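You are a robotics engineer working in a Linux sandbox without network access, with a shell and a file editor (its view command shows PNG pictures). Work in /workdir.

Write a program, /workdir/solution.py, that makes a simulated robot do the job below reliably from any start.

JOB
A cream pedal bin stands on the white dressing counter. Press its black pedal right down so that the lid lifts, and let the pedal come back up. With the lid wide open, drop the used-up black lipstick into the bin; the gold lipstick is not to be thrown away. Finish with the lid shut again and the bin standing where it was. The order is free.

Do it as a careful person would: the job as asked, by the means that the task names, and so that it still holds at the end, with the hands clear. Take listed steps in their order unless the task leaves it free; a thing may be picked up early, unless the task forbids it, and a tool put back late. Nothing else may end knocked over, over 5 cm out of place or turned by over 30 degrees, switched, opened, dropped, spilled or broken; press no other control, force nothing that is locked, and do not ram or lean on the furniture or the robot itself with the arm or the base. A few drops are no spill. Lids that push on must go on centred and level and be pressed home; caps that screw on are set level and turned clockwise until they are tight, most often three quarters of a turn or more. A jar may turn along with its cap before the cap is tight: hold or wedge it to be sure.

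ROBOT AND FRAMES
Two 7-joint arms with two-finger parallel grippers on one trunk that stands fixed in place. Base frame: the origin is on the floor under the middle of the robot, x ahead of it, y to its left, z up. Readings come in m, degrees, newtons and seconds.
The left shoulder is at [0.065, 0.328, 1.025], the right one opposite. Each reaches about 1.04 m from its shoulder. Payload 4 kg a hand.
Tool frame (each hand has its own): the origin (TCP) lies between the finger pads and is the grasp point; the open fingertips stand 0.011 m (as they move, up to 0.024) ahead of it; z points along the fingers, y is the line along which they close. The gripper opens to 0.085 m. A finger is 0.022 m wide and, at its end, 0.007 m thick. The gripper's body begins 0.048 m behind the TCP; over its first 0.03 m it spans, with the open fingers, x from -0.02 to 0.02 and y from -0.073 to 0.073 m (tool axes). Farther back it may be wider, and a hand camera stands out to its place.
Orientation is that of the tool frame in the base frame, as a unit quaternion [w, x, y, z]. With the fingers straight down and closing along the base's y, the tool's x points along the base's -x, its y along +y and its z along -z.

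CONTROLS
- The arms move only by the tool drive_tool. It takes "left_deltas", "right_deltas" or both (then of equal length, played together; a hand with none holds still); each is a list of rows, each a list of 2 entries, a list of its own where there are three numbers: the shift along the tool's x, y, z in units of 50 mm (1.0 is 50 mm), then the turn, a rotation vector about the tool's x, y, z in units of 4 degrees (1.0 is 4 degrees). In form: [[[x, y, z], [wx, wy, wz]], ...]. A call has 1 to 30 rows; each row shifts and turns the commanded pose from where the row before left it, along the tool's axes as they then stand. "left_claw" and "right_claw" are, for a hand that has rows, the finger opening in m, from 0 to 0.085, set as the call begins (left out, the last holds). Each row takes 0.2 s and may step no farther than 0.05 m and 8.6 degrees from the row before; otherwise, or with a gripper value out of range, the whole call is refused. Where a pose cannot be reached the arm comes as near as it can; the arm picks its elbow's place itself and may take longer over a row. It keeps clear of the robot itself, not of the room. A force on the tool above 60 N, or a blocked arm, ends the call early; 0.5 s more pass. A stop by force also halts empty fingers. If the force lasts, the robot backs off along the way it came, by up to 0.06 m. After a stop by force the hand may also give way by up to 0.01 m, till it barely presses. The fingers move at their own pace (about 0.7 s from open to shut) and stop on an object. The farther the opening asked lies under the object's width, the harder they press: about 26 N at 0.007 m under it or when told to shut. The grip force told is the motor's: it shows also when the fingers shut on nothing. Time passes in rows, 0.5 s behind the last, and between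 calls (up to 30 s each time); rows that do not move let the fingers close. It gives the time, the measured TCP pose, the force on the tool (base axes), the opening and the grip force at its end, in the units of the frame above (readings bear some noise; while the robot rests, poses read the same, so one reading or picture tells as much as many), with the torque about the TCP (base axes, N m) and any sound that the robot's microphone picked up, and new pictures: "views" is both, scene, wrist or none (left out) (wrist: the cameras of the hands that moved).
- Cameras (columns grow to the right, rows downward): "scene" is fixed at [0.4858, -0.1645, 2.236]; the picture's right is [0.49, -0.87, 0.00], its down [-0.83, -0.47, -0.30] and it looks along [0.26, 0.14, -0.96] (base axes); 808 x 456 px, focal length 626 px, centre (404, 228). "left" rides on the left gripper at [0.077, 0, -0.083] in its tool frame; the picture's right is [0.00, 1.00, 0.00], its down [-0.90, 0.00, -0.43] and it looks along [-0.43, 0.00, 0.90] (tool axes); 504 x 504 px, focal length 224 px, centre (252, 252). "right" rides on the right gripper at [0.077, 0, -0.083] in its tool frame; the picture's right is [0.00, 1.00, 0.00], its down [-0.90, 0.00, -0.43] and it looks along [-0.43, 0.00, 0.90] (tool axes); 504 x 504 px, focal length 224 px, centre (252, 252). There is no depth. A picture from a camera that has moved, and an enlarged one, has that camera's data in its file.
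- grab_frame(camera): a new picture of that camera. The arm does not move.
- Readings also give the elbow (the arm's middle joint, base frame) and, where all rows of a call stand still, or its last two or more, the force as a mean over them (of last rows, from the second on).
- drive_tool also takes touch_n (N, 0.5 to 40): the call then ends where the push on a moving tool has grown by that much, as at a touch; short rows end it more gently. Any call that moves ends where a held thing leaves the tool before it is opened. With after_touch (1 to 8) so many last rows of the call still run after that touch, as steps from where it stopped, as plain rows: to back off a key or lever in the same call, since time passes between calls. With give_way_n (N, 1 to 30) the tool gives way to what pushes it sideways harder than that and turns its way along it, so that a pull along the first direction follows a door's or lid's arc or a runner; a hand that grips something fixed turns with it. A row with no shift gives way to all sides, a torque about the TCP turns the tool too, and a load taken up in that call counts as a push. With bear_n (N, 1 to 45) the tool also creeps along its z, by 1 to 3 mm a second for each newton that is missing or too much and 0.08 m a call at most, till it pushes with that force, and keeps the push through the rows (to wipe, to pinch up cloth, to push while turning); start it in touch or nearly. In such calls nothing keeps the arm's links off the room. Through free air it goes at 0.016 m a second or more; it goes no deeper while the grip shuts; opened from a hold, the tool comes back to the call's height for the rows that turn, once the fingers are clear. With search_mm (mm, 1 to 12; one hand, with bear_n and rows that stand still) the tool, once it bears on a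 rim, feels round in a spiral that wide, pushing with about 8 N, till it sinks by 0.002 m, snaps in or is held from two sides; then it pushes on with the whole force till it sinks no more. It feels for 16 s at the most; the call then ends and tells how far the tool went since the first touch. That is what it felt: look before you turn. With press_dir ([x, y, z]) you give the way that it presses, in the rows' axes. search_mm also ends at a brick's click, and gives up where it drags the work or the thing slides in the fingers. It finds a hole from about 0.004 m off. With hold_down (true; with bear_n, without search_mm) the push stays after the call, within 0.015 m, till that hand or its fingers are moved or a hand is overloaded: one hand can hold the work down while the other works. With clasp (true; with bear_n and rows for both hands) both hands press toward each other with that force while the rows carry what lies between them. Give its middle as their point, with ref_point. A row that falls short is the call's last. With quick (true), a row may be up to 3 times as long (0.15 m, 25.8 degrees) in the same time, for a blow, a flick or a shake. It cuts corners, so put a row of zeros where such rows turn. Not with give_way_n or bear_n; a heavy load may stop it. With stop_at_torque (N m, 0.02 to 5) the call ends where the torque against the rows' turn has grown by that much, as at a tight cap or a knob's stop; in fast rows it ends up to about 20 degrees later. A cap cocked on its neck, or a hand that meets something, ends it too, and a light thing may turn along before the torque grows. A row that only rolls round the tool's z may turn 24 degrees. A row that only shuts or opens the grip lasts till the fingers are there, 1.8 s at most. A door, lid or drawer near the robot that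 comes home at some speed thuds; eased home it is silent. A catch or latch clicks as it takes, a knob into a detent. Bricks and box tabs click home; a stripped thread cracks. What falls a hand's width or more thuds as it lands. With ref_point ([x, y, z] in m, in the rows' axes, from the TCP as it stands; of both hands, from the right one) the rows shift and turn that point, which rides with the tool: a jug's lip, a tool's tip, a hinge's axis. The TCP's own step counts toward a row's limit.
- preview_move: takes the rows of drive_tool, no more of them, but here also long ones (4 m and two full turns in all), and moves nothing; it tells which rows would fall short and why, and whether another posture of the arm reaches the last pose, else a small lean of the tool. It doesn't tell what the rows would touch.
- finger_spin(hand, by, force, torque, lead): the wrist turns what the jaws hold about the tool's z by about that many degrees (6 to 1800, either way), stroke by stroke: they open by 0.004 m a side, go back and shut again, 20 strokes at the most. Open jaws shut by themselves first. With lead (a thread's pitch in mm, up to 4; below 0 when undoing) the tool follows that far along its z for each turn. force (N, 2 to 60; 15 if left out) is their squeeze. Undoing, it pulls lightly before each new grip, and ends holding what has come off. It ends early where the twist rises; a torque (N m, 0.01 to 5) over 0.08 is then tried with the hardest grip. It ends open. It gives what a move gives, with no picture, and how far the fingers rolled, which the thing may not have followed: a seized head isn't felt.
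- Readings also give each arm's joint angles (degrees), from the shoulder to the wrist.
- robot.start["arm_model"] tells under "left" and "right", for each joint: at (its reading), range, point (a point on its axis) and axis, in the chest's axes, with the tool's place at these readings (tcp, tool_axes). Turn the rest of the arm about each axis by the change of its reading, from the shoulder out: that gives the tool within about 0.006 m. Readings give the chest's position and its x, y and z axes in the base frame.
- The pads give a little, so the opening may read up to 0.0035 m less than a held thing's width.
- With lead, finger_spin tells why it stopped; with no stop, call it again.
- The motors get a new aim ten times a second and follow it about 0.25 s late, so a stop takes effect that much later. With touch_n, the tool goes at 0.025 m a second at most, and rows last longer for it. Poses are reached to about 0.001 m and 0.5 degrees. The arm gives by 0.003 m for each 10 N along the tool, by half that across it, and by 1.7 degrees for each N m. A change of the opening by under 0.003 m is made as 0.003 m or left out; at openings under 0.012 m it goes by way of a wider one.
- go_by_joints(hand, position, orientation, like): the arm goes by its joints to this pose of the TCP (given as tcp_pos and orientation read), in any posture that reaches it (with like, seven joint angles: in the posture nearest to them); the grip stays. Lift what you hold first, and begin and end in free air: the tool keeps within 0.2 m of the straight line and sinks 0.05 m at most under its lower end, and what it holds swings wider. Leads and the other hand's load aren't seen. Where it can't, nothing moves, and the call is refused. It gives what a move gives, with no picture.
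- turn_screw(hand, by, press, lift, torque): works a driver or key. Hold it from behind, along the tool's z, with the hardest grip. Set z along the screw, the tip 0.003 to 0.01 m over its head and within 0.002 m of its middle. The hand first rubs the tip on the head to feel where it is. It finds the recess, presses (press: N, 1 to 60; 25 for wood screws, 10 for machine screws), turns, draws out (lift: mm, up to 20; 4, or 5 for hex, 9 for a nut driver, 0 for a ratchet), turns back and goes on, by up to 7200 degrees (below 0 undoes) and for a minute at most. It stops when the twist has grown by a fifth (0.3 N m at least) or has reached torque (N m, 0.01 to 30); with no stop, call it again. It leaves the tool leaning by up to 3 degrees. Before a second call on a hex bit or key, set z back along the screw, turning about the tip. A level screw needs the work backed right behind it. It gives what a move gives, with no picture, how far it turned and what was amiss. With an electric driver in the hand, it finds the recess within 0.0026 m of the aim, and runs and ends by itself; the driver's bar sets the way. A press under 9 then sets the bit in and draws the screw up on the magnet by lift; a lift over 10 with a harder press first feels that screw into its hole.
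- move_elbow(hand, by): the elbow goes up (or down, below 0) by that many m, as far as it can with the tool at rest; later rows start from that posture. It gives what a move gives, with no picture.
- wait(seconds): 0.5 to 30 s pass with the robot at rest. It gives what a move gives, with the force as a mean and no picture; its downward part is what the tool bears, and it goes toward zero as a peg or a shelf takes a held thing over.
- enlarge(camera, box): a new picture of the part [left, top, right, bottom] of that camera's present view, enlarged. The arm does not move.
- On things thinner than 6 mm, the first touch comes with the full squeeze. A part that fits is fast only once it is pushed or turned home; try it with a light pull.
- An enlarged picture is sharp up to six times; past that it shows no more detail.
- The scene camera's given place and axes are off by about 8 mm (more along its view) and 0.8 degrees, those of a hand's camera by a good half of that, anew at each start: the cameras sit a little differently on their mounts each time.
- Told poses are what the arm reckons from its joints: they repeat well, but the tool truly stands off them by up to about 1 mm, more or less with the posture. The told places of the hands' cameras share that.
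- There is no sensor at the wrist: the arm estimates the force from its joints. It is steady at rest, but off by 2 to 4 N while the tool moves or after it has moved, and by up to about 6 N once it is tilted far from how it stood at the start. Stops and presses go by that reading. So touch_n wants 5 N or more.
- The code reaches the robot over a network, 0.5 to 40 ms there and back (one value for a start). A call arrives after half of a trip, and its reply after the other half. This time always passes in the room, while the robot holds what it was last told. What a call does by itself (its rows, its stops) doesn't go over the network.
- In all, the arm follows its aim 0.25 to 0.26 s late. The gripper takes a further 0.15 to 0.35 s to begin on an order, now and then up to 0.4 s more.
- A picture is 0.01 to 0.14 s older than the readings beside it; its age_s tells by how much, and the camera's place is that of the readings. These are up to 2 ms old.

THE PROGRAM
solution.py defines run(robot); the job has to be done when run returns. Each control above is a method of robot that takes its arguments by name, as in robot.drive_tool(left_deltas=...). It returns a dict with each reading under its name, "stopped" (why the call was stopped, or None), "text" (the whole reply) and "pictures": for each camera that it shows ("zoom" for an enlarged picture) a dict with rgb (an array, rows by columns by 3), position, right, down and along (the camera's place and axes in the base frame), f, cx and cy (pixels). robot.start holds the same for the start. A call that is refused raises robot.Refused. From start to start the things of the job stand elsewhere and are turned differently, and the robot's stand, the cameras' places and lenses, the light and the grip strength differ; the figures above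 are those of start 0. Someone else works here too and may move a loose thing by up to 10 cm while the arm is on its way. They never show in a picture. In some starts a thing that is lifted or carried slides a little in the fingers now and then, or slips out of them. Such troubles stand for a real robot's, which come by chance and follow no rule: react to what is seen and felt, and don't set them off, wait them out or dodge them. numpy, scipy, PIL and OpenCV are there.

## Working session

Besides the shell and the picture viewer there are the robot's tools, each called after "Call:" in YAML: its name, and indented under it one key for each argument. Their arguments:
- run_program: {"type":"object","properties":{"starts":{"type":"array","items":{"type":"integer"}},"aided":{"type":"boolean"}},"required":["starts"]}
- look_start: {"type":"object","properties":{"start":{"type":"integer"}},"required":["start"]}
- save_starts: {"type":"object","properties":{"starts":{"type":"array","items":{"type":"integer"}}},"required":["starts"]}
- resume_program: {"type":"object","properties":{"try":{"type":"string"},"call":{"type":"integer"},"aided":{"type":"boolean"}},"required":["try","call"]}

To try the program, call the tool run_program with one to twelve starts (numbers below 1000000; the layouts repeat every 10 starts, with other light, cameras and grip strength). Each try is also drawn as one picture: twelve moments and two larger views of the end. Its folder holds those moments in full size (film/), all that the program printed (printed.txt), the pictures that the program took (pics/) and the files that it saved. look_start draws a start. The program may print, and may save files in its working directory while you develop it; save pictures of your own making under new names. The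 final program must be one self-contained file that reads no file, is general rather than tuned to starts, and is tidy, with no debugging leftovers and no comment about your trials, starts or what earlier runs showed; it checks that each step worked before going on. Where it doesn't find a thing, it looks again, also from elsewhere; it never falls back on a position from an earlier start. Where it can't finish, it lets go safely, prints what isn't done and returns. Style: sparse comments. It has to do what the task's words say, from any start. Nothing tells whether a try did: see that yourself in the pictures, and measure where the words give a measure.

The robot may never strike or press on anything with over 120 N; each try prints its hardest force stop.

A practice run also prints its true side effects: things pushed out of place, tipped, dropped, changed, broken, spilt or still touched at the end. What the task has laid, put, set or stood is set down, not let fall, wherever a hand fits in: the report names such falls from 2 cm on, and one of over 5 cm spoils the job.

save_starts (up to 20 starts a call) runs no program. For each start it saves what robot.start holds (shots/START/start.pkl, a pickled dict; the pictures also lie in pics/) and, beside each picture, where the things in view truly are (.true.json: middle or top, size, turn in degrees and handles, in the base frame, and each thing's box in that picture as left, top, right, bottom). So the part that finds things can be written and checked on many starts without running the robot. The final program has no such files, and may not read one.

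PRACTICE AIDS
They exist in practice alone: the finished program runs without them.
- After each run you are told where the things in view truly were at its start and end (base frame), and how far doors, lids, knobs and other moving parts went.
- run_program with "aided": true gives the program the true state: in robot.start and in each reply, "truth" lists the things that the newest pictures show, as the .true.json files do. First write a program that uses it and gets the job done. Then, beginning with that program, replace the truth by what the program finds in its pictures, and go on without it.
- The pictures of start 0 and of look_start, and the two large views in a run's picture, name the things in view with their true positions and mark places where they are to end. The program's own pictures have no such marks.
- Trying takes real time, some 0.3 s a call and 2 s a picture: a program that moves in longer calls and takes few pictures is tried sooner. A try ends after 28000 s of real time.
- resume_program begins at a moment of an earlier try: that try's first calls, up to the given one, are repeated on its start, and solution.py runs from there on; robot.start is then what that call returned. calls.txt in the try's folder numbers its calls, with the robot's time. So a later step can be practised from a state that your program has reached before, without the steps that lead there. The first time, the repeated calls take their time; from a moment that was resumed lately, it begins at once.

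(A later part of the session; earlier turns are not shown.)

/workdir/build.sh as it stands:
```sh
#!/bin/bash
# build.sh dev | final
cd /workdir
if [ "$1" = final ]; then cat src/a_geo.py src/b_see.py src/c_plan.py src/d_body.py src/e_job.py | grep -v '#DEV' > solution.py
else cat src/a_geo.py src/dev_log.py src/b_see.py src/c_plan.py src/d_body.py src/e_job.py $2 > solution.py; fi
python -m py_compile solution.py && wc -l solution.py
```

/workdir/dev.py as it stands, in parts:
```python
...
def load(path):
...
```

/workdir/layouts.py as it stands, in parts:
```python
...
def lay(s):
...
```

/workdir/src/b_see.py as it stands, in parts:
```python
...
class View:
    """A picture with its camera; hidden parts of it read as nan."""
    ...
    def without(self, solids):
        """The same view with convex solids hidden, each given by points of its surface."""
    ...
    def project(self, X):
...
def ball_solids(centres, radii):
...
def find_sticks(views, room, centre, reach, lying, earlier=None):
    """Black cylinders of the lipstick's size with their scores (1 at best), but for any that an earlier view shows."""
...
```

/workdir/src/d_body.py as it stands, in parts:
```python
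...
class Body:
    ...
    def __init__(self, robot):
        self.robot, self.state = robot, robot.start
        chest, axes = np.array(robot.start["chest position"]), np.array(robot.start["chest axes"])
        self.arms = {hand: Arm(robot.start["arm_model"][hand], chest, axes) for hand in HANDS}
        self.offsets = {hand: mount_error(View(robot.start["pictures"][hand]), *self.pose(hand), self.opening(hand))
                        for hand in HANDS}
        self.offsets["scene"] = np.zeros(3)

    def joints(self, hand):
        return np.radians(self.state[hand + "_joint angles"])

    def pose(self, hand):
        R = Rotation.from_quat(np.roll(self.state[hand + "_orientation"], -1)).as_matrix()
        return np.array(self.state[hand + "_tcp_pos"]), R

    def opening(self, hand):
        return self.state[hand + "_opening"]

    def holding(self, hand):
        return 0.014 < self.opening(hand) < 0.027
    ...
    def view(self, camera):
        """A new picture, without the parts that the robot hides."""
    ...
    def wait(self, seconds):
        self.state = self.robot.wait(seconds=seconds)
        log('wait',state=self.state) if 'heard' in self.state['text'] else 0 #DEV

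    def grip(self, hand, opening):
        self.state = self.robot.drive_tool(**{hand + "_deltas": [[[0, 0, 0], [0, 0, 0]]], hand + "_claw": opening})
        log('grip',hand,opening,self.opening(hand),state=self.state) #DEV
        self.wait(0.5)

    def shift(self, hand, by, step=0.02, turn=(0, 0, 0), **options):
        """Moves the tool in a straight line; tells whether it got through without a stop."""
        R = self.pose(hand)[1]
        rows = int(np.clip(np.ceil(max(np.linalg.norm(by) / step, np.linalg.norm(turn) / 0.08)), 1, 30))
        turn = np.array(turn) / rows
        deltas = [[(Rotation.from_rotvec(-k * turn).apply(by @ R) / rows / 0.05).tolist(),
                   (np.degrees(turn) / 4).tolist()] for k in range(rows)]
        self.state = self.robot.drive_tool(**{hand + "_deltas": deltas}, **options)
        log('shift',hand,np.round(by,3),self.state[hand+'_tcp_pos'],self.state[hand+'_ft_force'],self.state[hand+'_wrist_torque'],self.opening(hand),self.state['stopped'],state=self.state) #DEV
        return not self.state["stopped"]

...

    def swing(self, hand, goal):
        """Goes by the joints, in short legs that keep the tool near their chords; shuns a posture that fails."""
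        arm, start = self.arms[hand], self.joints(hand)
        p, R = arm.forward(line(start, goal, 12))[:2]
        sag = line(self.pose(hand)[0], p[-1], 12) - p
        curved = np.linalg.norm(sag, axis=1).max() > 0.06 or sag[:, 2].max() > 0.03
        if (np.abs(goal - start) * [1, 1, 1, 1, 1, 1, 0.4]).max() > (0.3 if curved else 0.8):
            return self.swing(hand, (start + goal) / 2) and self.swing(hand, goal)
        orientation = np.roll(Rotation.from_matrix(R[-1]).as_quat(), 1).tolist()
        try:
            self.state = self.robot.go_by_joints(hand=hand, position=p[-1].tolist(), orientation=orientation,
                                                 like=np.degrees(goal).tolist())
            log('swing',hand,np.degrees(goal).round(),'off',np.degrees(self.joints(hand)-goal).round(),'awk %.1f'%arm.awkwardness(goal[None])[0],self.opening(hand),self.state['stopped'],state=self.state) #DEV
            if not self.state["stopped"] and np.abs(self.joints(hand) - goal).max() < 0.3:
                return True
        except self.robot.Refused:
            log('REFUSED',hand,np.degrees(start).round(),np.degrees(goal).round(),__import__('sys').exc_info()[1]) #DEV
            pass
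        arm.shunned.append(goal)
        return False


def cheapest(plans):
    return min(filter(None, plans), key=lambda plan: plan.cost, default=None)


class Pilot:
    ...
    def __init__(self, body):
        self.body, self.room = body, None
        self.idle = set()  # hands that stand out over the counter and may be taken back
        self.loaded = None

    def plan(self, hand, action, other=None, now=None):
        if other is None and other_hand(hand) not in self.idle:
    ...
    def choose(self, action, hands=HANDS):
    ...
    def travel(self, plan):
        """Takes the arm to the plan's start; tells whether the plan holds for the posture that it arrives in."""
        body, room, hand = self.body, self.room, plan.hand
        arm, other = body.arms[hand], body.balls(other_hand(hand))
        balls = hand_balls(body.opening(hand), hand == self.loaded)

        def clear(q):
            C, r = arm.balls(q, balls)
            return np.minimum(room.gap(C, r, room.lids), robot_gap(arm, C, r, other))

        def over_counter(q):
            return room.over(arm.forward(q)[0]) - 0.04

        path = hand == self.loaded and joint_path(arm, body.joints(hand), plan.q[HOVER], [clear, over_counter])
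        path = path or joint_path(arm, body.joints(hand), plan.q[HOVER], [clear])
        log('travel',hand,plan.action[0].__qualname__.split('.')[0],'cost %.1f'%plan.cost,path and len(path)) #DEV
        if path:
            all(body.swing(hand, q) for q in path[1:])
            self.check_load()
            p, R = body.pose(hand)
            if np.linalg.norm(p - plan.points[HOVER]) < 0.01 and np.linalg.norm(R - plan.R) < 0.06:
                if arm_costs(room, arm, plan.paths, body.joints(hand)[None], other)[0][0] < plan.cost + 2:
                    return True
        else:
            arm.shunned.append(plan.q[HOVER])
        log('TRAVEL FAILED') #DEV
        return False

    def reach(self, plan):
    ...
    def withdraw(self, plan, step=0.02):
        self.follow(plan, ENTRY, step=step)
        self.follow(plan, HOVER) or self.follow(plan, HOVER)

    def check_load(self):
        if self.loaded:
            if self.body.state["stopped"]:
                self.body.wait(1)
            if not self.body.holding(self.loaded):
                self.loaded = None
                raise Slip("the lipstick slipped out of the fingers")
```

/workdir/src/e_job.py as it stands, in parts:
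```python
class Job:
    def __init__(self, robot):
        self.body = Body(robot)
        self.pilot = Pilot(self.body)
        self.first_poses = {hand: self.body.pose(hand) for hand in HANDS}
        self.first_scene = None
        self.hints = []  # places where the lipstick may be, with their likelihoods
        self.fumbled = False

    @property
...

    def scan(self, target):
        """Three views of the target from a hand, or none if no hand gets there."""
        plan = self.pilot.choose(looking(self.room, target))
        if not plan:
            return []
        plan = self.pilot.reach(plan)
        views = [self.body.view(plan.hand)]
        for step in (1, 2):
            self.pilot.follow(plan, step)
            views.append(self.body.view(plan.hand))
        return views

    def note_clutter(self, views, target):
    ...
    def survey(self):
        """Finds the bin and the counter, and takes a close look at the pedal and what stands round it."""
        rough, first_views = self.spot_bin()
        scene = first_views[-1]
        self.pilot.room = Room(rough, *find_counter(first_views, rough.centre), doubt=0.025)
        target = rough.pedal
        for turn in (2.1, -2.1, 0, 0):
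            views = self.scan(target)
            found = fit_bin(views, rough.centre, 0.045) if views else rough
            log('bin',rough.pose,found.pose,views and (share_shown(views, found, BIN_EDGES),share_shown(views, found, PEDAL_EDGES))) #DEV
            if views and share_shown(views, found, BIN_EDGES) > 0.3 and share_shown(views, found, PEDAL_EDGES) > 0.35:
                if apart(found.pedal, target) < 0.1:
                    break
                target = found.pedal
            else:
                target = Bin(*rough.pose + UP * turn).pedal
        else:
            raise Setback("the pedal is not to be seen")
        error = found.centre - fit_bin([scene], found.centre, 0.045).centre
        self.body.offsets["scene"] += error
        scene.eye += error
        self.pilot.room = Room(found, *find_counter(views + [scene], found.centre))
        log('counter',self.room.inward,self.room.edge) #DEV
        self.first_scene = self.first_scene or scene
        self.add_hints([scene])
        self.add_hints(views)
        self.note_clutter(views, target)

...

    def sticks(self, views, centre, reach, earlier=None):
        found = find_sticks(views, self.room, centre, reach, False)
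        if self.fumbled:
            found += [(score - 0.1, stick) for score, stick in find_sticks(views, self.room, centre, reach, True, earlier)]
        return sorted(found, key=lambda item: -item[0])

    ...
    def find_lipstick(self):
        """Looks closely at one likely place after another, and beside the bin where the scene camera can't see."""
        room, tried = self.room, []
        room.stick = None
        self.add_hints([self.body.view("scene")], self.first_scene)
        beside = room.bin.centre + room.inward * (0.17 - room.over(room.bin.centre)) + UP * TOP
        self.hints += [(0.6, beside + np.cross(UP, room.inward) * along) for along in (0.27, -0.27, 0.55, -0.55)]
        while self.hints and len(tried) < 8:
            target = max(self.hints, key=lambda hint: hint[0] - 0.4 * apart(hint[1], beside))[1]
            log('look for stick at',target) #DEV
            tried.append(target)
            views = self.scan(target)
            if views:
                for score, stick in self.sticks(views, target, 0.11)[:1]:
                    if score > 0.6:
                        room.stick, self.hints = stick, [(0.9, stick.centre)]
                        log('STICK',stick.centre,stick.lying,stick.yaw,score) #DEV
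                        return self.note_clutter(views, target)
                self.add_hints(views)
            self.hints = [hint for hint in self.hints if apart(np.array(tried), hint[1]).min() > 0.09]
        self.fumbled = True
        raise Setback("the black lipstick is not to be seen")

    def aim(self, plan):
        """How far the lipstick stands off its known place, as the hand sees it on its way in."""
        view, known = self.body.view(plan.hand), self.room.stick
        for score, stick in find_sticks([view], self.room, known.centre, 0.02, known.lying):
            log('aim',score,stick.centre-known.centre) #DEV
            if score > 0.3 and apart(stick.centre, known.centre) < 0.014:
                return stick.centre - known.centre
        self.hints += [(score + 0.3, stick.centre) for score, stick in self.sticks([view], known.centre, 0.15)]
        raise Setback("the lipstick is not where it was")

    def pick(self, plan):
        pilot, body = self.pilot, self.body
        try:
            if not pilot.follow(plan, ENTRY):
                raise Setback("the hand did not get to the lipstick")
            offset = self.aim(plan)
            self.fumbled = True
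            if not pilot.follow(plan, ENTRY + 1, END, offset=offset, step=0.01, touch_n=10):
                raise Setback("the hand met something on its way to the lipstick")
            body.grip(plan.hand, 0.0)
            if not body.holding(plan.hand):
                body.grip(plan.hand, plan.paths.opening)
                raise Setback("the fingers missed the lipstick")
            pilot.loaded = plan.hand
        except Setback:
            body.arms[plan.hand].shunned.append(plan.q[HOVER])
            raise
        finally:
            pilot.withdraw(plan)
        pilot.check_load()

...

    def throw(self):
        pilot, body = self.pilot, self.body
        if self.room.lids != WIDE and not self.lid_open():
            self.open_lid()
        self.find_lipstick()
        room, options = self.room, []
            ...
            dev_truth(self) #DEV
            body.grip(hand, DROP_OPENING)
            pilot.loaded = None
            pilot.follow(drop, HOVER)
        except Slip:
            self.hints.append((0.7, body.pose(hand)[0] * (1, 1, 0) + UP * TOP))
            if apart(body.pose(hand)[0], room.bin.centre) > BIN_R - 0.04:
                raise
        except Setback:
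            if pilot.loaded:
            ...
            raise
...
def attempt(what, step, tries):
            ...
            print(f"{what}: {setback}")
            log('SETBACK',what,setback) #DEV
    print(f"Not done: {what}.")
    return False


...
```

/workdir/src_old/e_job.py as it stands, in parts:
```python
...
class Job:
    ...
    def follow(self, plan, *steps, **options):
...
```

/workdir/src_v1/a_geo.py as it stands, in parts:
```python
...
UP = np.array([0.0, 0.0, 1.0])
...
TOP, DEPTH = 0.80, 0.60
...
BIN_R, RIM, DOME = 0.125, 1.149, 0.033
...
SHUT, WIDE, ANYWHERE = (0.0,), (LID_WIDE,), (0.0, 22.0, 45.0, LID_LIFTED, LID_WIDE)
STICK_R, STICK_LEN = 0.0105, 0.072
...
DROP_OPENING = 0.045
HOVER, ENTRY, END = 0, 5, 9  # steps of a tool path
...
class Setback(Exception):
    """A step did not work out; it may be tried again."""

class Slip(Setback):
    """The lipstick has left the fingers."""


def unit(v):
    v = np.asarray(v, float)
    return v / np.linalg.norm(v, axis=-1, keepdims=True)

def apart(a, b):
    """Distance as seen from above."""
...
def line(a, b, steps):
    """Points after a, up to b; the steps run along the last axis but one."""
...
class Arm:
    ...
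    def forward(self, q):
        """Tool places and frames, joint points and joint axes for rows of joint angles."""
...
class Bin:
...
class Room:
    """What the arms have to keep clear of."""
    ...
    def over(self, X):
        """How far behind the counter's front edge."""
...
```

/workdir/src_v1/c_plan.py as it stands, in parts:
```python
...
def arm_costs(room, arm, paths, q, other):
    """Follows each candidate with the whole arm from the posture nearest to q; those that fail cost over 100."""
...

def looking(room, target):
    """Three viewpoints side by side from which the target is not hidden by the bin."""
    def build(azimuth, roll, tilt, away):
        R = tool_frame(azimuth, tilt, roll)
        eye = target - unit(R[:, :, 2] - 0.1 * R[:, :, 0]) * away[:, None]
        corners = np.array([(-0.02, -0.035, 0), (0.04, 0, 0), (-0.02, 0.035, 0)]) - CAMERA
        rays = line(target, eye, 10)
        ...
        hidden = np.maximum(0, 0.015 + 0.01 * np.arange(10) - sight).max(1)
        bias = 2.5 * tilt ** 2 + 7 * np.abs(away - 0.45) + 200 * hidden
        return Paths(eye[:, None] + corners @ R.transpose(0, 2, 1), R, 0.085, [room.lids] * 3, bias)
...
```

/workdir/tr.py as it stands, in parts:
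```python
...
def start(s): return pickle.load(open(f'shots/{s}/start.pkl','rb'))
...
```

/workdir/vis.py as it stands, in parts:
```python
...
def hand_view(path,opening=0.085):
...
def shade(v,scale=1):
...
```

Call:
run_program:
  starts: [0,1,2,4]

```text
start 0: the program ran to its end; ended at 192 s after 90 calls; force stops 0; side effects: none; picture: runs/013_start0/film.png
truly, at the start (base frame, m): pedal middle [0.689, 0.047, 0.839], turned to -0.0 degrees (shut 0.0, open 6.0); pedal bin lid middle [0.795, -0.057, 1.163], turned to -0.0 degrees (shut 0.0, open 94.0); lipstick middle [0.643, 0.134, 0.825], turned 45.0 degrees; pedal bin middle [0.796, -0.058, 0.972], turned -134.0 degrees; straightener arm middle [0.387, 0.457, 0.846], turned to 11.0 degrees (shut 0.0, open 11.0); lipstick cap middle [0.544, 0.233, 0.85], turned 45.0 degrees; hair straightener middle [0.417, 0.488, 0.821], turned -45.0 degrees; heat mat middle [0.417, 0.488, 0.801], turned -45.0 degrees; lipstick middle [0.544, 0.233, 0.825], turned 45.0 degrees; facial steamer switch middle [0.654, 0.328, 0.873], turned to -0.0 degrees (shut 0.0, open 14.0); hair straightener on button middle [0.491, 0.562, 0.84], slid to -0.0 (shut 0.0, open 0.003); facial steamer middle [0.686, 0.403, 0.931], turned -45.0 degrees; lipstick cap middle [0.643, 0.134, 0.85], turned 45.0 degrees
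truly, at the end (base frame, m): pedal middle [0.689, 0.047, 0.839], turned to -0.0 degrees (shut 0.0, open 6.0); pedal bin lid middle [0.795, -0.057, 1.163], turned to -0.0 degrees (shut 0.0, open 94.0); lipstick middle [0.502, 0.241, 0.825], turned 47.0 degrees; pedal bin middle [0.796, -0.058, 0.972], turned -134.0 degrees; straightener arm middle [0.387, 0.457, 0.846], turned to 11.0 degrees (shut 0.0, open 11.0); lipstick cap middle [0.502, 0.241, 0.85], turned 47.0 degrees; lipstick cap middle [0.544, 0.233, 0.85], turned 45.0 degrees
truly, parts that move: pedal turns from 0 (shut) to 6 (open) degrees: -0 at the start, -0 to 6.5 on the way, -0 at the end; pedal bin lid turns from 0 (shut) to 94 (open) degrees: -0 at the start, -0 to 94 on the way, -0 at the end; straightener arm turns from 0 (shut) to 11 (open) degrees: 11 at the start, 11 to 11 on the way, 11 at the end; facial steamer switch turns from 0 (shut) to 14 (open) degrees: -0 at the start, -0 to -0 on the way, -0 at the end; hair straightener on button slides from 0 (shut) to 3 (open) mm: -0 at the start, -0 to -0 on the way, -0 at the end; wax warmer dial turns from 0 (shut) to 120 (open) degrees: 0 at the start, 0 to 0 on the way, 0 at the end; nail lamp short timer button slides from 0 (shut) to 3 (open) mm: -0 at the start, -0 to -0 on the way, -0 at the end; medicine cabinet tablet door turns from 0 (shut) to 110 (open) degrees: 0 at the start, 0 to 0 on the way, 0 at the end

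start 1: the program ran to its end; ended at 181 s after 82 calls; force stops 0; side effects: none; picture: runs/013_start1/film.png
truly, at the start (base frame, m): pedal middle [0.557, -0.077, 0.839], turned to -0.0 degrees (shut 0.0, open 6.0); pedal bin lid middle [0.706, -0.073, 1.163], turned to -0.0 degrees (shut 0.0, open 94.0); lipstick middle [0.75, 0.14, 0.825], turned 0.0 degrees; pedal bin middle [0.707, -0.073, 0.972], turned -89.0 degrees; gel polish pot middle [0.67, -0.4, 0.809], turned 0.0 degrees
truly, at the end (base frame, m): pedal middle [0.557, -0.077, 0.839], turned to -0.0 degrees (shut 0.0, open 6.0); pedal bin lid middle [0.706, -0.073, 1.163], turned to -0.0 degrees (shut 0.0, open 94.0); lipstick middle [0.771, 0.173, 0.811], turned -48.0 degrees; pedal bin middle [0.707, -0.073, 0.972], turned -89.0 degrees
truly, parts that move: pedal turns from 0 (shut) to 6 (open) degrees: -0 at the start, -0 to 6.5 on the way, -0 at the end; pedal bin lid turns from 0 (shut) to 94 (open) degrees: -0 at the start, -0 to 94 on the way, -0 at the end; wax warmer dial turns from 0 (shut) to 120 (open) degrees: 0 at the start, 0 to 0 on the way, 0 at the end; medicine cabinet tablet door turns from 0 (shut) to 110 (open) degrees: 0 at the start, 0 to 0 on the way, 0 at the end; facial steamer switch turns from 0 (shut) to 14 (open) degrees: -0 at the start, -0 to -0 on the way, -0 at the end; straightener arm turns from 0 (shut) to 11 (open) degrees: 11 at the start, 11 to 11 on the way, 11 at the end; nail lamp short timer button slides from 0 (shut) to 3 (open) mm: -0 at the start, -0 to -0 on the way, -0 at the end

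start 2: the program ran to its end; ended at 176 s after 78 calls; force stops 0; side effects: none; picture: runs/013_start2/film.png
truly, at the start (base frame, m): pedal middle [0.561, -0.308, 0.839], turned to -0.0 degrees (shut 0.0, open 6.0); pedal bin lid middle [0.665, -0.202, 1.163], turned to -0.0 degrees (shut 0.0, open 94.0); lipstick middle [0.912, -0.007, 0.825], turned -45.0 degrees; pedal bin middle [0.666, -0.201, 0.972], turned -44.0 degrees; nail brush middle [0.466, -0.437, 0.88], turned -56.0 degrees; brush pot middle [0.481, -0.453, 0.84], turned -45.0 degrees; gel polish pot middle [0.474, -0.332, 0.809], turned -45.0 degrees; face cream lid middle [0.375, -0.587, 0.847], turned -135.0 degrees; face cream jar middle [0.375, -0.587, 0.825], turned -135.0 degrees
truly, at the end (base frame, m): pedal middle [0.561, -0.308, 0.839], turned to -0.0 degrees (shut 0.0, open 6.0); pedal bin lid middle [0.665, -0.202, 1.163], turned to -0.0 degrees (shut 0.0, open 94.0); lipstick middle [1.056, 0.075, 0.811], turned -63.0 degrees; pedal bin middle [0.666, -0.201, 0.972], turned -44.0 degrees; nail brush middle [0.466, -0.437, 0.88], turned -56.0 degrees; face cream lid middle [0.375, -0.587, 0.847], turned -135.0 degrees; face cream jar middle [0.375, -0.587, 0.825], turned -135.0 degrees; brush pot middle [0.481, -0.453, 0.84], turned -45.0 degrees; gel polish pot middle [0.474, -0.332, 0.809], turned -45.0 degrees
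truly, parts that move: pedal turns from 0 (shut) to 6 (open) degrees: -0 at the start, -0 to 6.5 on the way, -0 at the end; pedal bin lid turns from 0 (shut) to 94 (open) degrees: -0 at the start, -0 to 94 on the way, -0 at the end; nail lamp long timer button slides from 0 (shut) to 3 (open) mm: -0 at the start, -0 to -0 on the way, -0 at the end; eye shadow compact lid turns from 0 (shut) to 125 (open) degrees: -0 at the start, -0 to -0 on the way, -0 at the end; medicine cabinet tablet door turns from 0 (shut) to 110 (open) degrees: 0 at the start, 0 to 0 on the way, 0 at the end; medicine cabinet plaster door turns from 0 (shut) to 110 (open) degrees: 0 at the start, 0 to 0 on the way, 0 at the end; nail lamp short timer button slides from 0 (shut) to 3 (open) mm: -0 at the start, -0 to -0 on the way, -0 at the end; dresser make-up drawer slides from 0 (shut) to 370 (open) mm: 0 at the start, 0 to 0 on the way, 0 at the end

start 4: the program ran to its end; ended at 188 s after 84 calls; force stops 0; side effects: none; picture: runs/013_start4/film.png
truly, at the start (base frame, m): pedal middle [0.689, 0.193, 0.839], turned to -0.0 degrees (shut 0.0, open 6.0); pedal bin lid middle [0.665, 0.34, 1.163], turned to -0.0 degrees (shut 0.0, open 94.0); pedal bin middle [0.665, 0.341, 0.972], turned 9.0 degrees
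truly, at the end (base frame, m): pedal middle [0.689, 0.193, 0.839], turned to -0.0 degrees (shut 0.0, open 6.0); pedal bin lid middle [0.665, 0.34, 1.163], turned to -0.0 degrees (shut 0.0, open 94.0); lipstick middle [0.649, 0.719, 0.811], turned 21.0 degrees; pedal bin middle [0.665, 0.341, 0.972], turned 9.0 degrees
truly, parts that move: pedal turns from 0 (shut) to 6 (open) degrees: -0 at the start, -0 to 6.5 on the way, -0 at the end; pedal bin lid turns from 0 (shut) to 94 (open) degrees: -0 at the start, -0 to 94 on the way, -0 at the end; nail lamp short timer button slides from 0 (shut) to 3 (open) mm: -0 at the start, -0 to -0 on the way, -0 at the end; nail lamp long timer button slides from 0 (shut) to 3 (open) mm: -0 at the start, -0 to -0 on the way, -0 at the end; wax warmer dial turns from 0 (shut) to 120 (open) degrees: 0 at the start, 0 to 0 on the way, 0 at the end; eye shadow compact lid turns from 0 (shut) to 125 (open) degrees: -0 at the start, -0 to -0 on the way, -0 at the end; dresser make-up drawer slides from 0 (shut) to 370 (open) mm: 0 at the start, 0 to 0 on the way, 0 at the end; facial steamer switch turns from 0 (shut) to 14 (open) degrees: -0 at the start, -0 to -0 on the way, -0 at the end
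```

```bash
cd /workdir && ls runs/013_start0; f=$(ls runs/013_start0/log.txt runs/013_start0/*/log.txt 2>/dev/null | head -1); for s in 0 1 2 4; do f=$(ls runs/013_start$s/log.txt runs/013_start$s/*/log.txt 2>/dev/null | head -1); echo == $s; grep -A12 FAULT $f | cut -c1-220; done
```

```text
calls.txt
film
film.png
log.txt
pics
printed.txt
solution.py
== 0
[490] FAULT slip 
[495] grip left 0.03 0.0296  t=146.5 heard: thud
[502] grip left 0.0 0.0  t=148.9 
[505] travel left dropping cost 1.3 3 
[513] swing left [23. 11. -0. 71. -3. 61. 30.] off [ 2.  0.  2. -0. -1.  0.  1.] awk 0.0 0.0 None  t=152.4 
[521] swing left [30. 39.  5. 39. -4. 46.  0.] off [-0.  0. -0. -1.  0.  1. -0.] awk 0.0 0.0 None  t=154.8 
[522]    plan pushing_lid left cost 118.8 bias 2.1 awk 0.0 gap -0.020 tilt 105 
[524]    plan pushing_lid right cost 1.7 bias 0.6 awk 0.0 gap 0.042 tilt 101 
[524]    plan resting left cost 0.7 bias 0.0 awk 0.0 gap 0.070 tilt 1 
[524] travel left resting cost 0.7 2 
[541] swing left [29.  8.  5. 72. -1. 71. -6.] off [ 0.  0.  0. -0. -0.  0.  0.] awk 0.0 0.0 None  t=160.6 
[549] swing left [ 28. -23.   5. 105.   2.  96. -13.] off [-1. -0. -1. -0. -0. -0.  0.] awk 0.0 0.0 None  t=162.8 
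[557] grip right 0.0 0.0  t=165.1 
== 1
[470] FAULT slip 
[475] grip left 0.03 0.0296  t=135.6 heard: thud
[482] grip left 0.0 0.0  t=137.7 
[485] travel left dropping cost 1.4 3 
[501] swing left [  8.  29. -28.  41.  39.  74. -69.] off [-0. -0. -0.  0.  0. -0. -0.] awk 0.0 0.0 None  t=143.6 
[509] swing left [ 34.  36. -18.  40.  42.  63. -54.] off [-0.  0. -1. -0.  0.  0.  0.] awk 0.0 0.0 None  t=146.2 
[511]    plan pushing_lid left cost 5.5 bias 1.8 awk 0.0 gap 0.019 tilt 105 
[512]    plan pushing_lid right cost 6.5 bias 2.6 awk 0.0 gap 0.017 tilt 95 
[512] travel left pushing_lid cost 5.5 4 
[532] swing left [ 28.  39. -21.  41.  39.  26. -76.] off [ 1. -0.  2.  0. -2. -0.  1.] awk 0.0 0.0 None  t=152.5 
[540] swing left [ 23.  42. -23.  43.  36. -12. -97.] off [-1.  0. -3. -0. -0.  1.  2.] awk 0.0 0.0 None  t=155.1 
[549] swing left [  10.   35.    1.   39.   68.  -16. -137.] off [-1.  0. -3. -1.  3.  1. -1.] awk 0.0 0.0 None  t=157.9 
[559] swing left [   3.   49.   -4.   44.   68.  -41. -142.] off [-1. -0. -2.  0.  1.  1.  1.] awk 0.0 0.0 None  t=160.6 
== 2
[463] FAULT slip 
[470] grip left 0.03 0.0304  t=133.9 heard: thud
[477] grip left 0.0 0.0  t=136.2 
[482] travel left dropping cost 1.1 4 
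[493] swing left [ 26.  30.  17.  39. -59.  18.  39.] off [ 0.  0.  1. -0. -0.  1. -0.] awk 0.0 0.0 None  t=141.1 
[502] swing left [ 37.  43.  18.  16. -78.  41.  12.] off [-1.  0. -3. -1.  3. -0. -1.] awk 0.0 0.0 None  t=143.8 
[511] swing left [ 37.  40.  10.  29. -50.  44.  14.] off [ 0. -0. -0.  0.  0. -1.  0.] awk 0.0 0.0 None  t=146.8 
[516] swing left [ 38.  37.   6.  43. -26.  48.  17.] off [-0.  0. -1. -0.  1.  0. -0.] awk 0.0 0.0 None  t=148.7 
[518]    plan pushing_lid left cost 0.6 bias 0.2 awk 0.0 gap 0.049 tilt 83 
[519]    plan pushing_lid right cost 3.3 bias 1.5 awk 0.0 gap 0.033 tilt 88 
[519] travel left pushing_lid cost 0.6 3 
[537] swing left [ 27.  31.  -2.  41. -52.  54.   6.] off [-1. -0. -2.  0.  1. -1. -0.] awk 0.0 0.0 None  t=153.5 
[544] swing left [ 17.  25. -10.  41. -79.  61.  -5.] off [-1.  0. -2. -1.  2. -1. -1.] awk 0.0 0.0 None  t=155.6 
== 4
[527] FAULT slip 
[532] grip left 0.03 0.0304  t=147.3 heard: thud
[541] grip left 0.0 0.0  t=149.6 
[546] travel left dropping cost 0.6 4 
[557] swing left [ -28.   40.   16.   28.  -14.   59. -145.] off [-0. -0. -1.  1.  1. -1. -0.] awk 0.0 0.0 None  t=153.6 
[564] swing left [ -19.   36.   30.   16.   -7.   36. -159.] off [-0. -0. -3. -0.  3.  0. -1.] awk 0.0 0.0 None  t=155.4 
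[573] swing left [   9.   28.    4.   24.   16.   26. -161.] off [ 0. -0.  1.  0. -2. -0.  1.] awk 0.0 0.0 None  t=158.2 
[586] swing left [   9.   27.   13.   32.    0.   58. -155.] off [ 0.  0.  0. -0. -0.  0.  0.] awk 0.0 0.0 None  t=161.2 
[594] swing left [   8.   27.   20.   39.  -13.   90. -149.] off [-1. -0. -2.  0.  2. -0. -1.] awk 0.0 0.0 None  t=163.6 
[596]    plan pushing_lid left cost 0.6 bias 0.1 awk 0.0 gap 0.048 tilt 56 
[597]    plan pushing_lid right cost 7.4 bias 2.0 awk 0.0 gap 0.018 tilt 96 
[597] travel left pushing_lid cost 0.6 3 
[615] swing left [ -13.    9.   29.   28.  -54.  103. -143.] off [-1.  0. -2. -1.  1.  0. -1.] awk 0.0 0.0 None  t=169.0 
```

```bash
cd /workdir && cat > t22.py <<'E'
exec(open('vis.py').read())
def log(*a,**k): pass
def room_of(s):
    c,a,n,e,l=lay(s); return Room(Bin(*c,a),n,e),l
for d in sorted(glob.glob('runs/011_*')+glob.glob('runs/012_*')):
    s=int(d.split('start')[1]); f=[x for x in sorted(glob.glob(d+'/pics/*.png')) if '000_' not in x and 'scene' not in x]
    sc=sorted(glob.glob(d+'/pics/*scene.png'))
    room,l=room_of(s)
    for fs,lid in ((f[:3],SHUT),(f[4:7],WIDE)):
        room.lids=lid
        vs=[hand_view(x) for x in fs]
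        for lying in (False,True):
            t=time.time()
            r=sorted(find_sticks(vs,room,room.bin.centre,0.8,lying),key=lambda t:-t[0])
            print(s,lid,lying,'%.1fs'%(time.time()-t),[('%.2f'%a,b.centre[:2].round(2).tolist(),'*' if apart(b.centre,l)<0.04 else '') for a,b in r[:3] if a>0.3])
E
python t22.py; grep -n "heard\|sound" runs/013_start0/calls.txt | head -5; python - <<'E'
import pickle; d=pickle.load(open('/workdir/shots/0/start.pkl','rb')); print(list(d))
E
```

```text
40 (0.0,) False 0.3s [('1.00', [0.64, 0.13], '*')]
40 (0.0,) True 0.9s []
40 (94.0,) False 0.3s [('1.00', [0.64, 0.13], '*')]
40 (94.0,) True 0.7s []
42 (0.0,) False 0.2s [('0.39', [0.7, -0.54], '')]
42 (0.0,) True 1.0s [('0.59', [0.72, -0.56], ''), ('0.37', [0.75, -0.59], '')]
42 (94.0,) False 0.3s [('1.00', [0.92, -0.0], '*')]
42 (94.0,) True 0.6s [('0.61', [1.27, 0.25], ''), ('0.48', [0.94, -0.02], '*')]
43 (0.0,) False 0.3s [('0.97', [0.57, 0.21], '*')]
43 (0.0,) True 1.1s [('0.40', [0.57, 0.2], '*')]
43 (94.0,) False 0.4s [('0.87', [0.57, 0.21], '*')]
43 (94.0,) True 1.5s []
49 (0.0,) False 0.4s []
49 (0.0,) True 1.5s []
49 (94.0,) False 0.3s [('1.00', [0.84, -0.15], '*')]
49 (94.0,) True 0.9s [('0.65', [0.85, -0.34], ''), ('0.43', [0.42, -0.46], ''), ('0.30', [0.86, -0.17], '*')]
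51 (0.0,) False 0.3s [('0.48', [0.74, 0.14], '*')]
51 (0.0,) True 1.0s [('0.48', [0.77, 0.16], '*'), ('0.44', [0.7, 0.54], ''), ('0.40', [0.76, 0.57], '')]
51 (94.0,) False 0.3s [('0.99', [0.75, 0.14], '*')]
51 (94.0,) True 1.2s []
54 (0.0,) False 0.4s []
54 (0.0,) True 1.2s [('0.32', [0.92, -0.25], '')]
54 (94.0,) False 0.3s [('1.00', [0.7, 0.59], '*')]
54 (94.0,) True 0.7s []
55 (0.0,) False 0.4s [('0.75', [0.53, -0.38], '')]
55 (0.0,) True 1.9s []
55 (94.0,) False 0.4s [('0.53', [0.55, -0.36], '')]
55 (94.0,) True 2.0s [('0.40', [0.56, -0.28], '')]
56 (0.0,) False 0.2s [('1.00', [0.64, 0.27], '*')]
56 (0.0,) True 0.5s []
56 (94.0,) False 0.3s [('1.00', [0.64, 0.27], '*')]
56 (94.0,) True 1.0s [('0.49', [0.39, 0.6], '')]
57 (0.0,) False 0.2s [('1.00', [0.39, 0.52], '*')]
57 (0.0,) True 0.4s [('0.84', [1.15, 0.06], ''), ('0.50', [0.41, 0.54], '*')]
57 (94.0,) False 0.4s [('1.00', [0.4, 0.52], '*')]
57 (94.0,) True 1.9s [('0.39', [0.25, 1.16], ''), ('0.34', [0.25, 1.12], '')]
58 (0.0,) False 0.4s [('0.63', [0.56, -0.44], ''), ('0.32', [0.77, -0.55], '')]
58 (0.0,) True 1.4s [('0.51', [0.78, -0.55], ''), ('0.34', [0.81, -0.58], '')]
58 (94.0,) False 0.2s [('1.00', [0.98, -0.01], '*')]
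58 (94.0,) True 0.7s [('0.74', [1.32, 0.25], ''), ('0.58', [1.01, -0.02], '*'), ('0.43', [1.52, 0.46], '')]
['stopped', 'text', 'time', 'left_tcp_pos', 'left_orientation', 'left_ft_force', 'left_wrist_torque', 'left_opening', 'left_gripper_force', 'left_joint angles', 'left_elbow', 'right_tcp_pos', 'right_orientation', 'right_ft_force', 'right_wrist_torque', 'right_opening', 'right_gripper_force', 'right_joint angles', 'right_elbow', 'chest position', 'chest axes', 'pictures', 'arm_model']
```

```bash
cd /workdir && grep -E 'cand|look for|STICK' runs/012_start55/printed.txt runs/012_start58/printed.txt | cut -d: -f2- | cut -c1-100; cat > t20.py <<'E'
exec(open('vis.py').read())
rows=[]
for d,sl,c in (('runs/012_start55',slice(0,3),(0.53,-0.38)),('runs/012_start55',slice(4,7),(0.55,-0.36)),('runs/012_start58',slice(0,3),(0.56,-0.44))):
    row=[]
    f=[x for x in sorted(glob.glob(d+'/pics/*.png')) if '000_' not in x and 'scene' not in x][sl]
    sc=sorted(glob.glob(d+'/pics/*scene.png'))[1]
    for v,h in [(hand_view(x),45) for x in f]+[(View(load(sc)),35)]:
        u=v.project(np.array([*c,0.836])).astype(int)
        im=shade(v)[max(0,u[1]-h):u[1]+h,max(0,u[0]-h):u[0]+h]
        row.append(cv2.resize(im,(280,280),interpolation=cv2.INTER_CUBIC))
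    rows.append(np.hstack(row))
cv2.imwrite('out/a.png',np.vstack(rows)[...,::-1])
E
python t20.py
```

```text
[ 61]    cand False [ 0.549 -0.361 -0.032] 1.00 b/r 0.74 
[ 61]    cand False [0.975 0.058 0.056] 1.00 b/r 0.77 
[ 61]    cand False [ 1.27 -0.02 -0.07] 0.71 b/r 0.77 
[ 61]    cand False [ 1.092 -0.155 -0.058] 0.62 b/r 0.78 
[ 61]    cand False [ 0.289 -0.924 -0.036] 0.41 b/r 0.71 
[ 62]    cand False [ 0.533 -0.385  0.014] 0.74 b/r 0.69 
[328]    cand False [ 1.27  -0.02  -0.029] 0.76 b/r 0.78 
[328]    cand False [ 0.288 -0.922  0.136] 0.76 b/r 0.65 
[328]    cand False [ 1.28   0.06  -0.204] 0.35 b/r 1.08 
[328]    cand False [ 0.304 -0.57  -0.033] 0.47 b/r 0.78 
[328] look for stick at [ 0.549 -0.361  0.836] 
[355]    cand False [ 0.553 -0.362 -0.025] 0.53 b/r 0.57 
[356]    cand False [ 0.553 -0.361  0.253] 0.56 b/r 0.57 
[356] look for stick at [0.975 0.058 0.836] 
[408]    cand False [ 0.987  0.063 -0.142] 1.00 b/r 0.79 
[408] STICK [0.987 0.063 0.836] False -0.14178729390422437 1.0 
[494]    cand False [ 0.985  0.063 -0.106] 1.00 b/r 0.77 
[ 64]    cand False [ 0.986 -0.005 -0.062] 0.94 b/r 0.82 
[ 64]    cand False [ 1.058 -0.348 -0.003] 0.56 b/r 0.68 
[ 64]    cand False [ 0.766 -0.543  0.177] 0.50 b/r 0.72 
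[ 64]    cand False [ 0.792 -0.569 -0.091] 0.40 b/r 0.70 
[ 65]    cand False [ 0.558 -0.437 -0.083] 0.63 b/r 0.76 
[ 65]    cand False [ 0.543 -0.678  0.103] 0.00 b/r 0.50 
[329]    cand False [ 0.986 -0.005 -0.036] 0.92 b/r 0.79 
[329]    cand False [ 0.768 -0.546 -0.125] 0.55 b/r 0.73 
[329]    cand False [ 1.29  -0.093  0.152] 0.38 b/r 0.79 
[329]    cand False [ 0.798 -0.574  0.094] 0.38 b/r 0.71 
[329]    cand False [ 0.389 -0.758  0.004] 0.44 b/r 0.65 
[329] look for stick at [ 0.986 -0.005  0.836] 
[378]    cand False [ 0.979 -0.008 -0.392] 1.00 b/r 0.81 
[378] STICK [ 0.979 -0.008  0.836] False -0.39237610858656924 1.0 
[455]    cand False [ 0.984 -0.008  0.075] 1.00 b/r 0.81 
```

View /workdir/out/a.png

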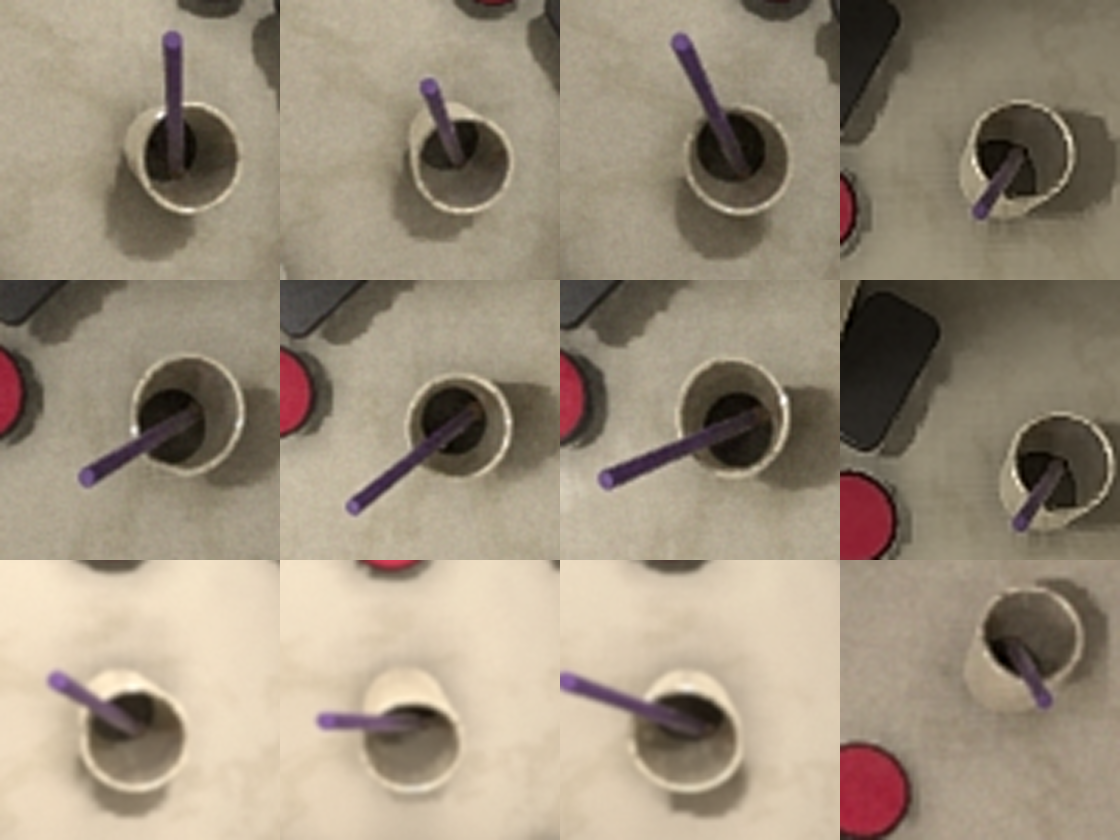

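```bash
cd /workdir && cp src_v1/b_see.py src/b_see.py && python - <<'E'
def sub(f,a,b):
    s=open(f).read(); assert s.count(a)==1,(f,a,s.count(a)); open(f,'w').write(s.replace(a,b))
A,B,C,D,J=['src/%s.py'%n for n in ('a_geo','b_see','c_plan','d_body','e_job')]
sub(A,'''class Slip(Setback):
    """The lipstick has left the fingers."""
''','''class Slip(Setback):
    """The lipstick has left the fingers."""


class DeadEnd(Setback):
    """Trying again is of no use."""
''')
sub(C,'''def looking(room, target):
    """Three viewpoints side by side from which the target is not hidden by the bin."""''','''def looking(room, target, slant):
    """Three viewpoints side by side, about slant off the vertical, from which the bin does not hide the target."""''')
sub(C,'''        eye = target - unit(R[:, :, 2] - 0.1 * R[:, :, 0]) * away[:, None]
''','''        gaze = unit(R[:, :, 2] - 0.1 * R[:, :, 0])
        eye = target - gaze * away[:, None]
''')
sub(C,'''        bias = 2.5 * tilt ** 2 + 7''','''        bias = (2.5 + 12 * slant) * (np.arccos(-gaze[:, 2]) - slant) ** 2 + 7''')

# Body: one place for calls and sounds; legs as a generator
sub(D,'''        self.offsets["scene"] = np.zeros(3)

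''','''        self.offsets["scene"] = np.zeros(3)
        self.thuds = 0

    def call(self, control, **arguments):
        try:
            self.state = getattr(self.robot, control)(**arguments)
        except self.robot.Refused as refusal:
            log('REFUSED',control,refusal) #DEV
            raise Setback(f"the robot refused a move ({refusal})") from None
        self.thuds += "thud" in self.state["text"]
        log('KEYS',{k:v for k,v in self.state.items() if not k.startswith(('left','right','chest')) and k not in ('text','truth')}) if "thud" in self.state["text"] or self.state["stopped"] else 0 #DEV

''')
sub(D,'''self.state = self.robot.wait(seconds=seconds)''','''self.call("wait", seconds=seconds)''')
sub(D,'''self.state = self.robot.drive_tool(**{hand + "_deltas": [[[0, 0, 0], [0, 0, 0]]], hand + "_claw": opening})''',
 '''self.call("drive_tool", **{hand + "_deltas": [[[0, 0, 0], [0, 0, 0]]], hand + "_claw": opening})''')
sub(D,'''self.state = self.robot.drive_tool(**{hand + "_deltas": deltas}, **options)''','''self.call("drive_tool", **{hand + "_deltas": deltas}, **options)''')
s=open(D).read()
i=s.index('    def swing(self'); j=s.index('def cheapest')
s=s[:i]+'''    def legs(self, hand, goals):
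        """Splits a way through joint space into short legs that keep the tool near their chords."""
        for goal in goals:
            start = self.joints(hand)
            p = self.arms[hand].forward(line(start, goal, 12))[0]
            sag = line(self.pose(hand)[0], p[-1], 12) - p
            curved = np.linalg.norm(sag, axis=1).max() > 0.06 or sag[:, 2].max() > 0.03
            if (np.abs(goal - start) * [1, 1, 1, 1, 1, 1, 0.4]).max() > (0.3 if curved else 0.8):
                yield from self.legs(hand, [(start + goal) / 2, goal])
            else:
                yield goal

    def swing(self, hand, goal):
        """Goes by the joints; tells whether the arm got to that posture."""
        p, R = self.arms[hand].forward(goal[None])[:2]
        orientation = np.roll(Rotation.from_matrix(R[0]).as_quat(), 1).tolist()
        try:
            self.call("go_by_joints", hand=hand, position=p[0].tolist(), orientation=orientation,
                      like=np.degrees(goal).tolist())
        except Setback:
            log('  refused from/to',hand,np.degrees(self.joints(hand)).round(),np.degrees(goal).round()) #DEV
            return False
        log('swing',hand,np.degrees(goal).round(),'off',np.degrees(self.joints(hand)-goal).round(),self.state[hand+'_tcp_pos'],self.opening(hand),self.state['stopped'],state=self.state) #DEV
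        return not self.state["stopped"] and np.abs(self.joints(hand) - goal).max() < 0.3


'''+s[j:]
open(D,'w').write(s)
sub(D,'''        self.loaded = None

    def plan(''','''        self.loaded = None  # the hand that holds the lipstick
        self.trail = []  # where that hand was each time its hold was checked

    def plan(''')
sub(D,'''        if path:
            all(body.swing(hand, q) for q in path[1:])
            self.check_load()
            p, R = body.pose(hand)
            if np.linalg.norm(p - plan.points[HOVER]) < 0.01 and np.linalg.norm(R - plan.R) < 0.06:
                if arm_costs(room, arm, plan.paths, body.joints(hand)[None], other)[0][0] < plan.cost + 2:
                    return True
        else:
            arm.shunned.append(plan.q[HOVER])
        log('TRAVEL FAILED') #DEV
        return False
''','''        if not path:
            arm.shunned.append(plan.q[HOVER])
            log('TRAVEL FAILED no path') #DEV
            return False
        for goal in body.legs(hand, path[1:]):
            arrived = body.swing(hand, goal)
            self.check_load()
            if not arrived:
                arm.shunned.append(goal)
                break
        p, R = body.pose(hand)
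        if np.linalg.norm(p - plan.points[HOVER]) > 0.01 or np.linalg.norm(R - plan.R) > 0.06:
            log('TRAVEL FAILED not there') #DEV
            return False
        log('arrival cost',arm_costs(room, arm, plan.paths, body.joints(hand)[None], other)[0][0],plan.cost) #DEV
        return arm_costs(room, arm, plan.paths, body.joints(hand)[None], other)[0][0] < plan.cost + 2
''')
sub(D,'''        self.follow(plan, HOVER) or self.follow(plan, HOVER)
''','''        if not self.follow(plan, HOVER):
            self.follow(plan, HOVER)
''')
sub(D,'''            if self.body.state["stopped"]:
                self.body.wait(1)
''','''            self.trail.append(self.body.pose(self.loaded)[0])
            if self.body.state["stopped"]:
                # A move ends where its load is lost, and the fingers need a moment to show it.
                self.trail.append(self.trail[-1])
                self.body.wait(1)
''')

# Job
sub(J,'''        self.first_scene = None
        self.hints = []  # places where the lipstick may be, with their likelihoods
        self.fumbled = False
''','''        self.earlier = None  # the scene before anything was touched
        self.hints = []  # places where the lipstick may be, with their likelihoods
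        self.handled = False
''')
sub(J,'''    def scan(self, target):
        """Three views of the target from a hand, or none if no hand gets there."""
        plan = self.pilot.choose(looking(self.room, target))''','''    def scan(self, target, slant=0.0):
        """Three views of the target from a hand, or none if no hand gets there."""
        plan = self.pilot.choose(looking(self.room, target, slant))''')
sub(J,'self.first_scene = self.first_scene or scene','self.earlier = self.earlier or scene')
s=open(J).read()
i=s.index('    def sticks(self'); j=s.index('    def aim(')
s=s[:i]+'''    def sticks(self, views, centre, reach):
        """Likely lipsticks, best first; one that has fallen or been handled can't be a dark thing that was there before."""
        standing = find_sticks(views, self.room, centre, reach, False, self.earlier if self.handled else None)
        lying = find_sticks(views, self.room, centre, reach, True, self.earlier)
        return sorted(standing + [(score - 0.1, stick) for score, stick in lying], key=lambda item: -item[0])

    def add_hints(self, views):
        found = self.sticks(views, self.room.bin.centre, 0.8)
        self.hints += [(score, stick.centre) for score, stick in found if score > 0.45]

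    def search(self, slant):
        """Looks closely at one likely place after another, and beside the bin where the scene camera can't see."""
        room, best, least = self.room, None, 0.55
        beside = room.bin.centre + room.inward * (0.17 - room.over(room.bin.centre)) + UP * TOP
        self.add_hints([self.body.view("scene")])
        self.hints += [(0.6, beside + np.cross(UP, room.inward) * along) for along in (0.27, -0.27, 0.55, -0.55)]
        tried = []
        while least < 0.75 and len(tried) < 7:
            untried = [hint for hint in self.hints if all(apart(place, hint[1]) > 0.09 for place in tried)]
            if not untried:
                break
            target = max(untried, key=lambda hint: hint[0] - 0.4 * apart(hint[1], beside))[1]
            log('look for stick at',target) #DEV
            tried.append(target)
            views = self.scan(target, slant)
            if views:
                for score, stick in self.sticks(views, target, 0.11):
                    if score > least:
                        best, least = (stick, views), score
                self.add_hints(views)
        log('STICK',best and (best[0].centre,best[0].lying,best[0].yaw),least) #DEV
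        return best

    def find_lipstick(self):
        found = self.search(0.55) or self.search(0.2)
        if not found:
            raise DeadEnd("the black lipstick is not to be seen")
        stick, views = found
        self.room.stick, self.hints = stick, [(0.9, stick.centre)]
        self.earlier = self.earlier.without(ball_solids(stick.centre[None], np.array([STICK_LEN / 2])))
        self.note_clutter(views, stick.centre)

'''+s[j:]
open(J,'w').write(s)
sub(J,'''            self.fumbled = True
            if not pilot.follow(plan, ENTRY + 1''','''            if not pilot.follow(plan, ENTRY + 1''')
sub(J,'''            pilot.loaded = plan.hand
''','''            pilot.loaded, pilot.trail, self.handled = plan.hand, [plan.points[END]], True
''')
sub(J,'''            body.grip(hand, DROP_OPENING)
            pilot.loaded = None
            pilot.follow(drop, HOVER)
        except Slip:
            self.hints.append((0.7, body.pose(hand)[0] * (1, 1, 0) + UP * TOP))
            if apart(body.pose(hand)[0], room.bin.centre) > BIN_R - 0.04:
                raise
''','''            self.release(drop)
        except Slip:
            lost = np.array(pilot.trail[-2:])
            log('SLIP',lost) #DEV
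            if apart(lost, room.bin.centre).max() > BIN_R - 0.05:
                self.hints = [(0.8, place * (1, 1, 0) + UP * TOP) for place in lost]
                raise
            pilot.follow(drop, HOVER)
''')
sub(J,'''    def throw(self):
''','''    def release(self, drop):
        """Lets go over the mouth and listens for the landing."""
        body, thuds = self.body, self.body.thuds
        body.grip(drop.hand, DROP_OPENING)
        self.pilot.loaded = None
        self.pilot.follow(drop, HOVER)
        if body.thuds == thuds:
            body.grip(drop.hand, 0.085)
        if body.thuds == thuds:
            raise Setback("the lipstick was not heard to land")

    def throw(self):
''')
sub(J,'''            log('SETBACK',what,setback) #DEV
''','''            log('SETBACK',what,setback) #DEV
            if isinstance(setback, DeadEnd):
                break
''')
E
cat > f_slip.py <<'E'


_pick=Job.pick
def pick(self,plan):
    _pick(self,plan)
    if not getattr(self,'_done',0):
        self._done=1
        log('FAULT slip')
        self.body.grip(plan.hand,0.03); self.body.grip(plan.hand,0.0)
        self.pilot.check_load()
Job.pick=pick
E
./build.sh dev f_slip.py; sed -n '/def throw/,/def shut_lid/p' src/e_job.py
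```

```text
1310 solution.py
    def throw(self):
        pilot, body = self.pilot, self.body
        if self.room.lids != WIDE and not self.lid_open():
            self.open_lid()
        self.find_lipstick()
        room, options = self.room, []
        for hand in HANDS:
            grasp = pilot.plan(hand, grasping(room, 0.07))
            if not grasp or grasp.cost > 3:
                grasp = cheapest([grasp, pilot.plan(hand, grasping(room, 0.048))])
            drop = grasp and pilot.plan(hand, dropping(room), now=grasp.q[HOVER])
            options += [(grasp.cost + drop.cost, grasp, drop)] if drop else []
        if not options:
            raise Setback("the lipstick is out of reach")
        _, grasp, drop = min(options, key=lambda option: option[0])
        grasp = pilot.reach(grasp)
        hand = grasp.hand
        try:
            self.pick(grasp)
            drop = pilot.reach(drop)
            darks = [dark_mouth(body.view(camera), room.bin) for camera in (hand, "scene")]
            log('darks',darks) #DEV
            if max((dark for dark in darks if dark is not None), default=1) < 0.25:
                room.lids = SHUT
                raise Setback("the lid has fallen shut")
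            pilot.follow(drop, -1)
            pilot.check_load()
            dev_truth(self) #DEV
            self.release(drop)
        except Slip:
            lost = np.array(pilot.trail[-2:])
            log('SLIP',lost) #DEV
            if apart(lost, room.bin.centre).max() > BIN_R - 0.05:
                self.hints = [(0.8, place * (1, 1, 0) + UP * TOP) for place in lost]
                raise
            pilot.follow(drop, HOVER)
        except Setback:
            if pilot.loaded:
                self.put_back(grasp)
            raise

    def shut_lid(self):
```

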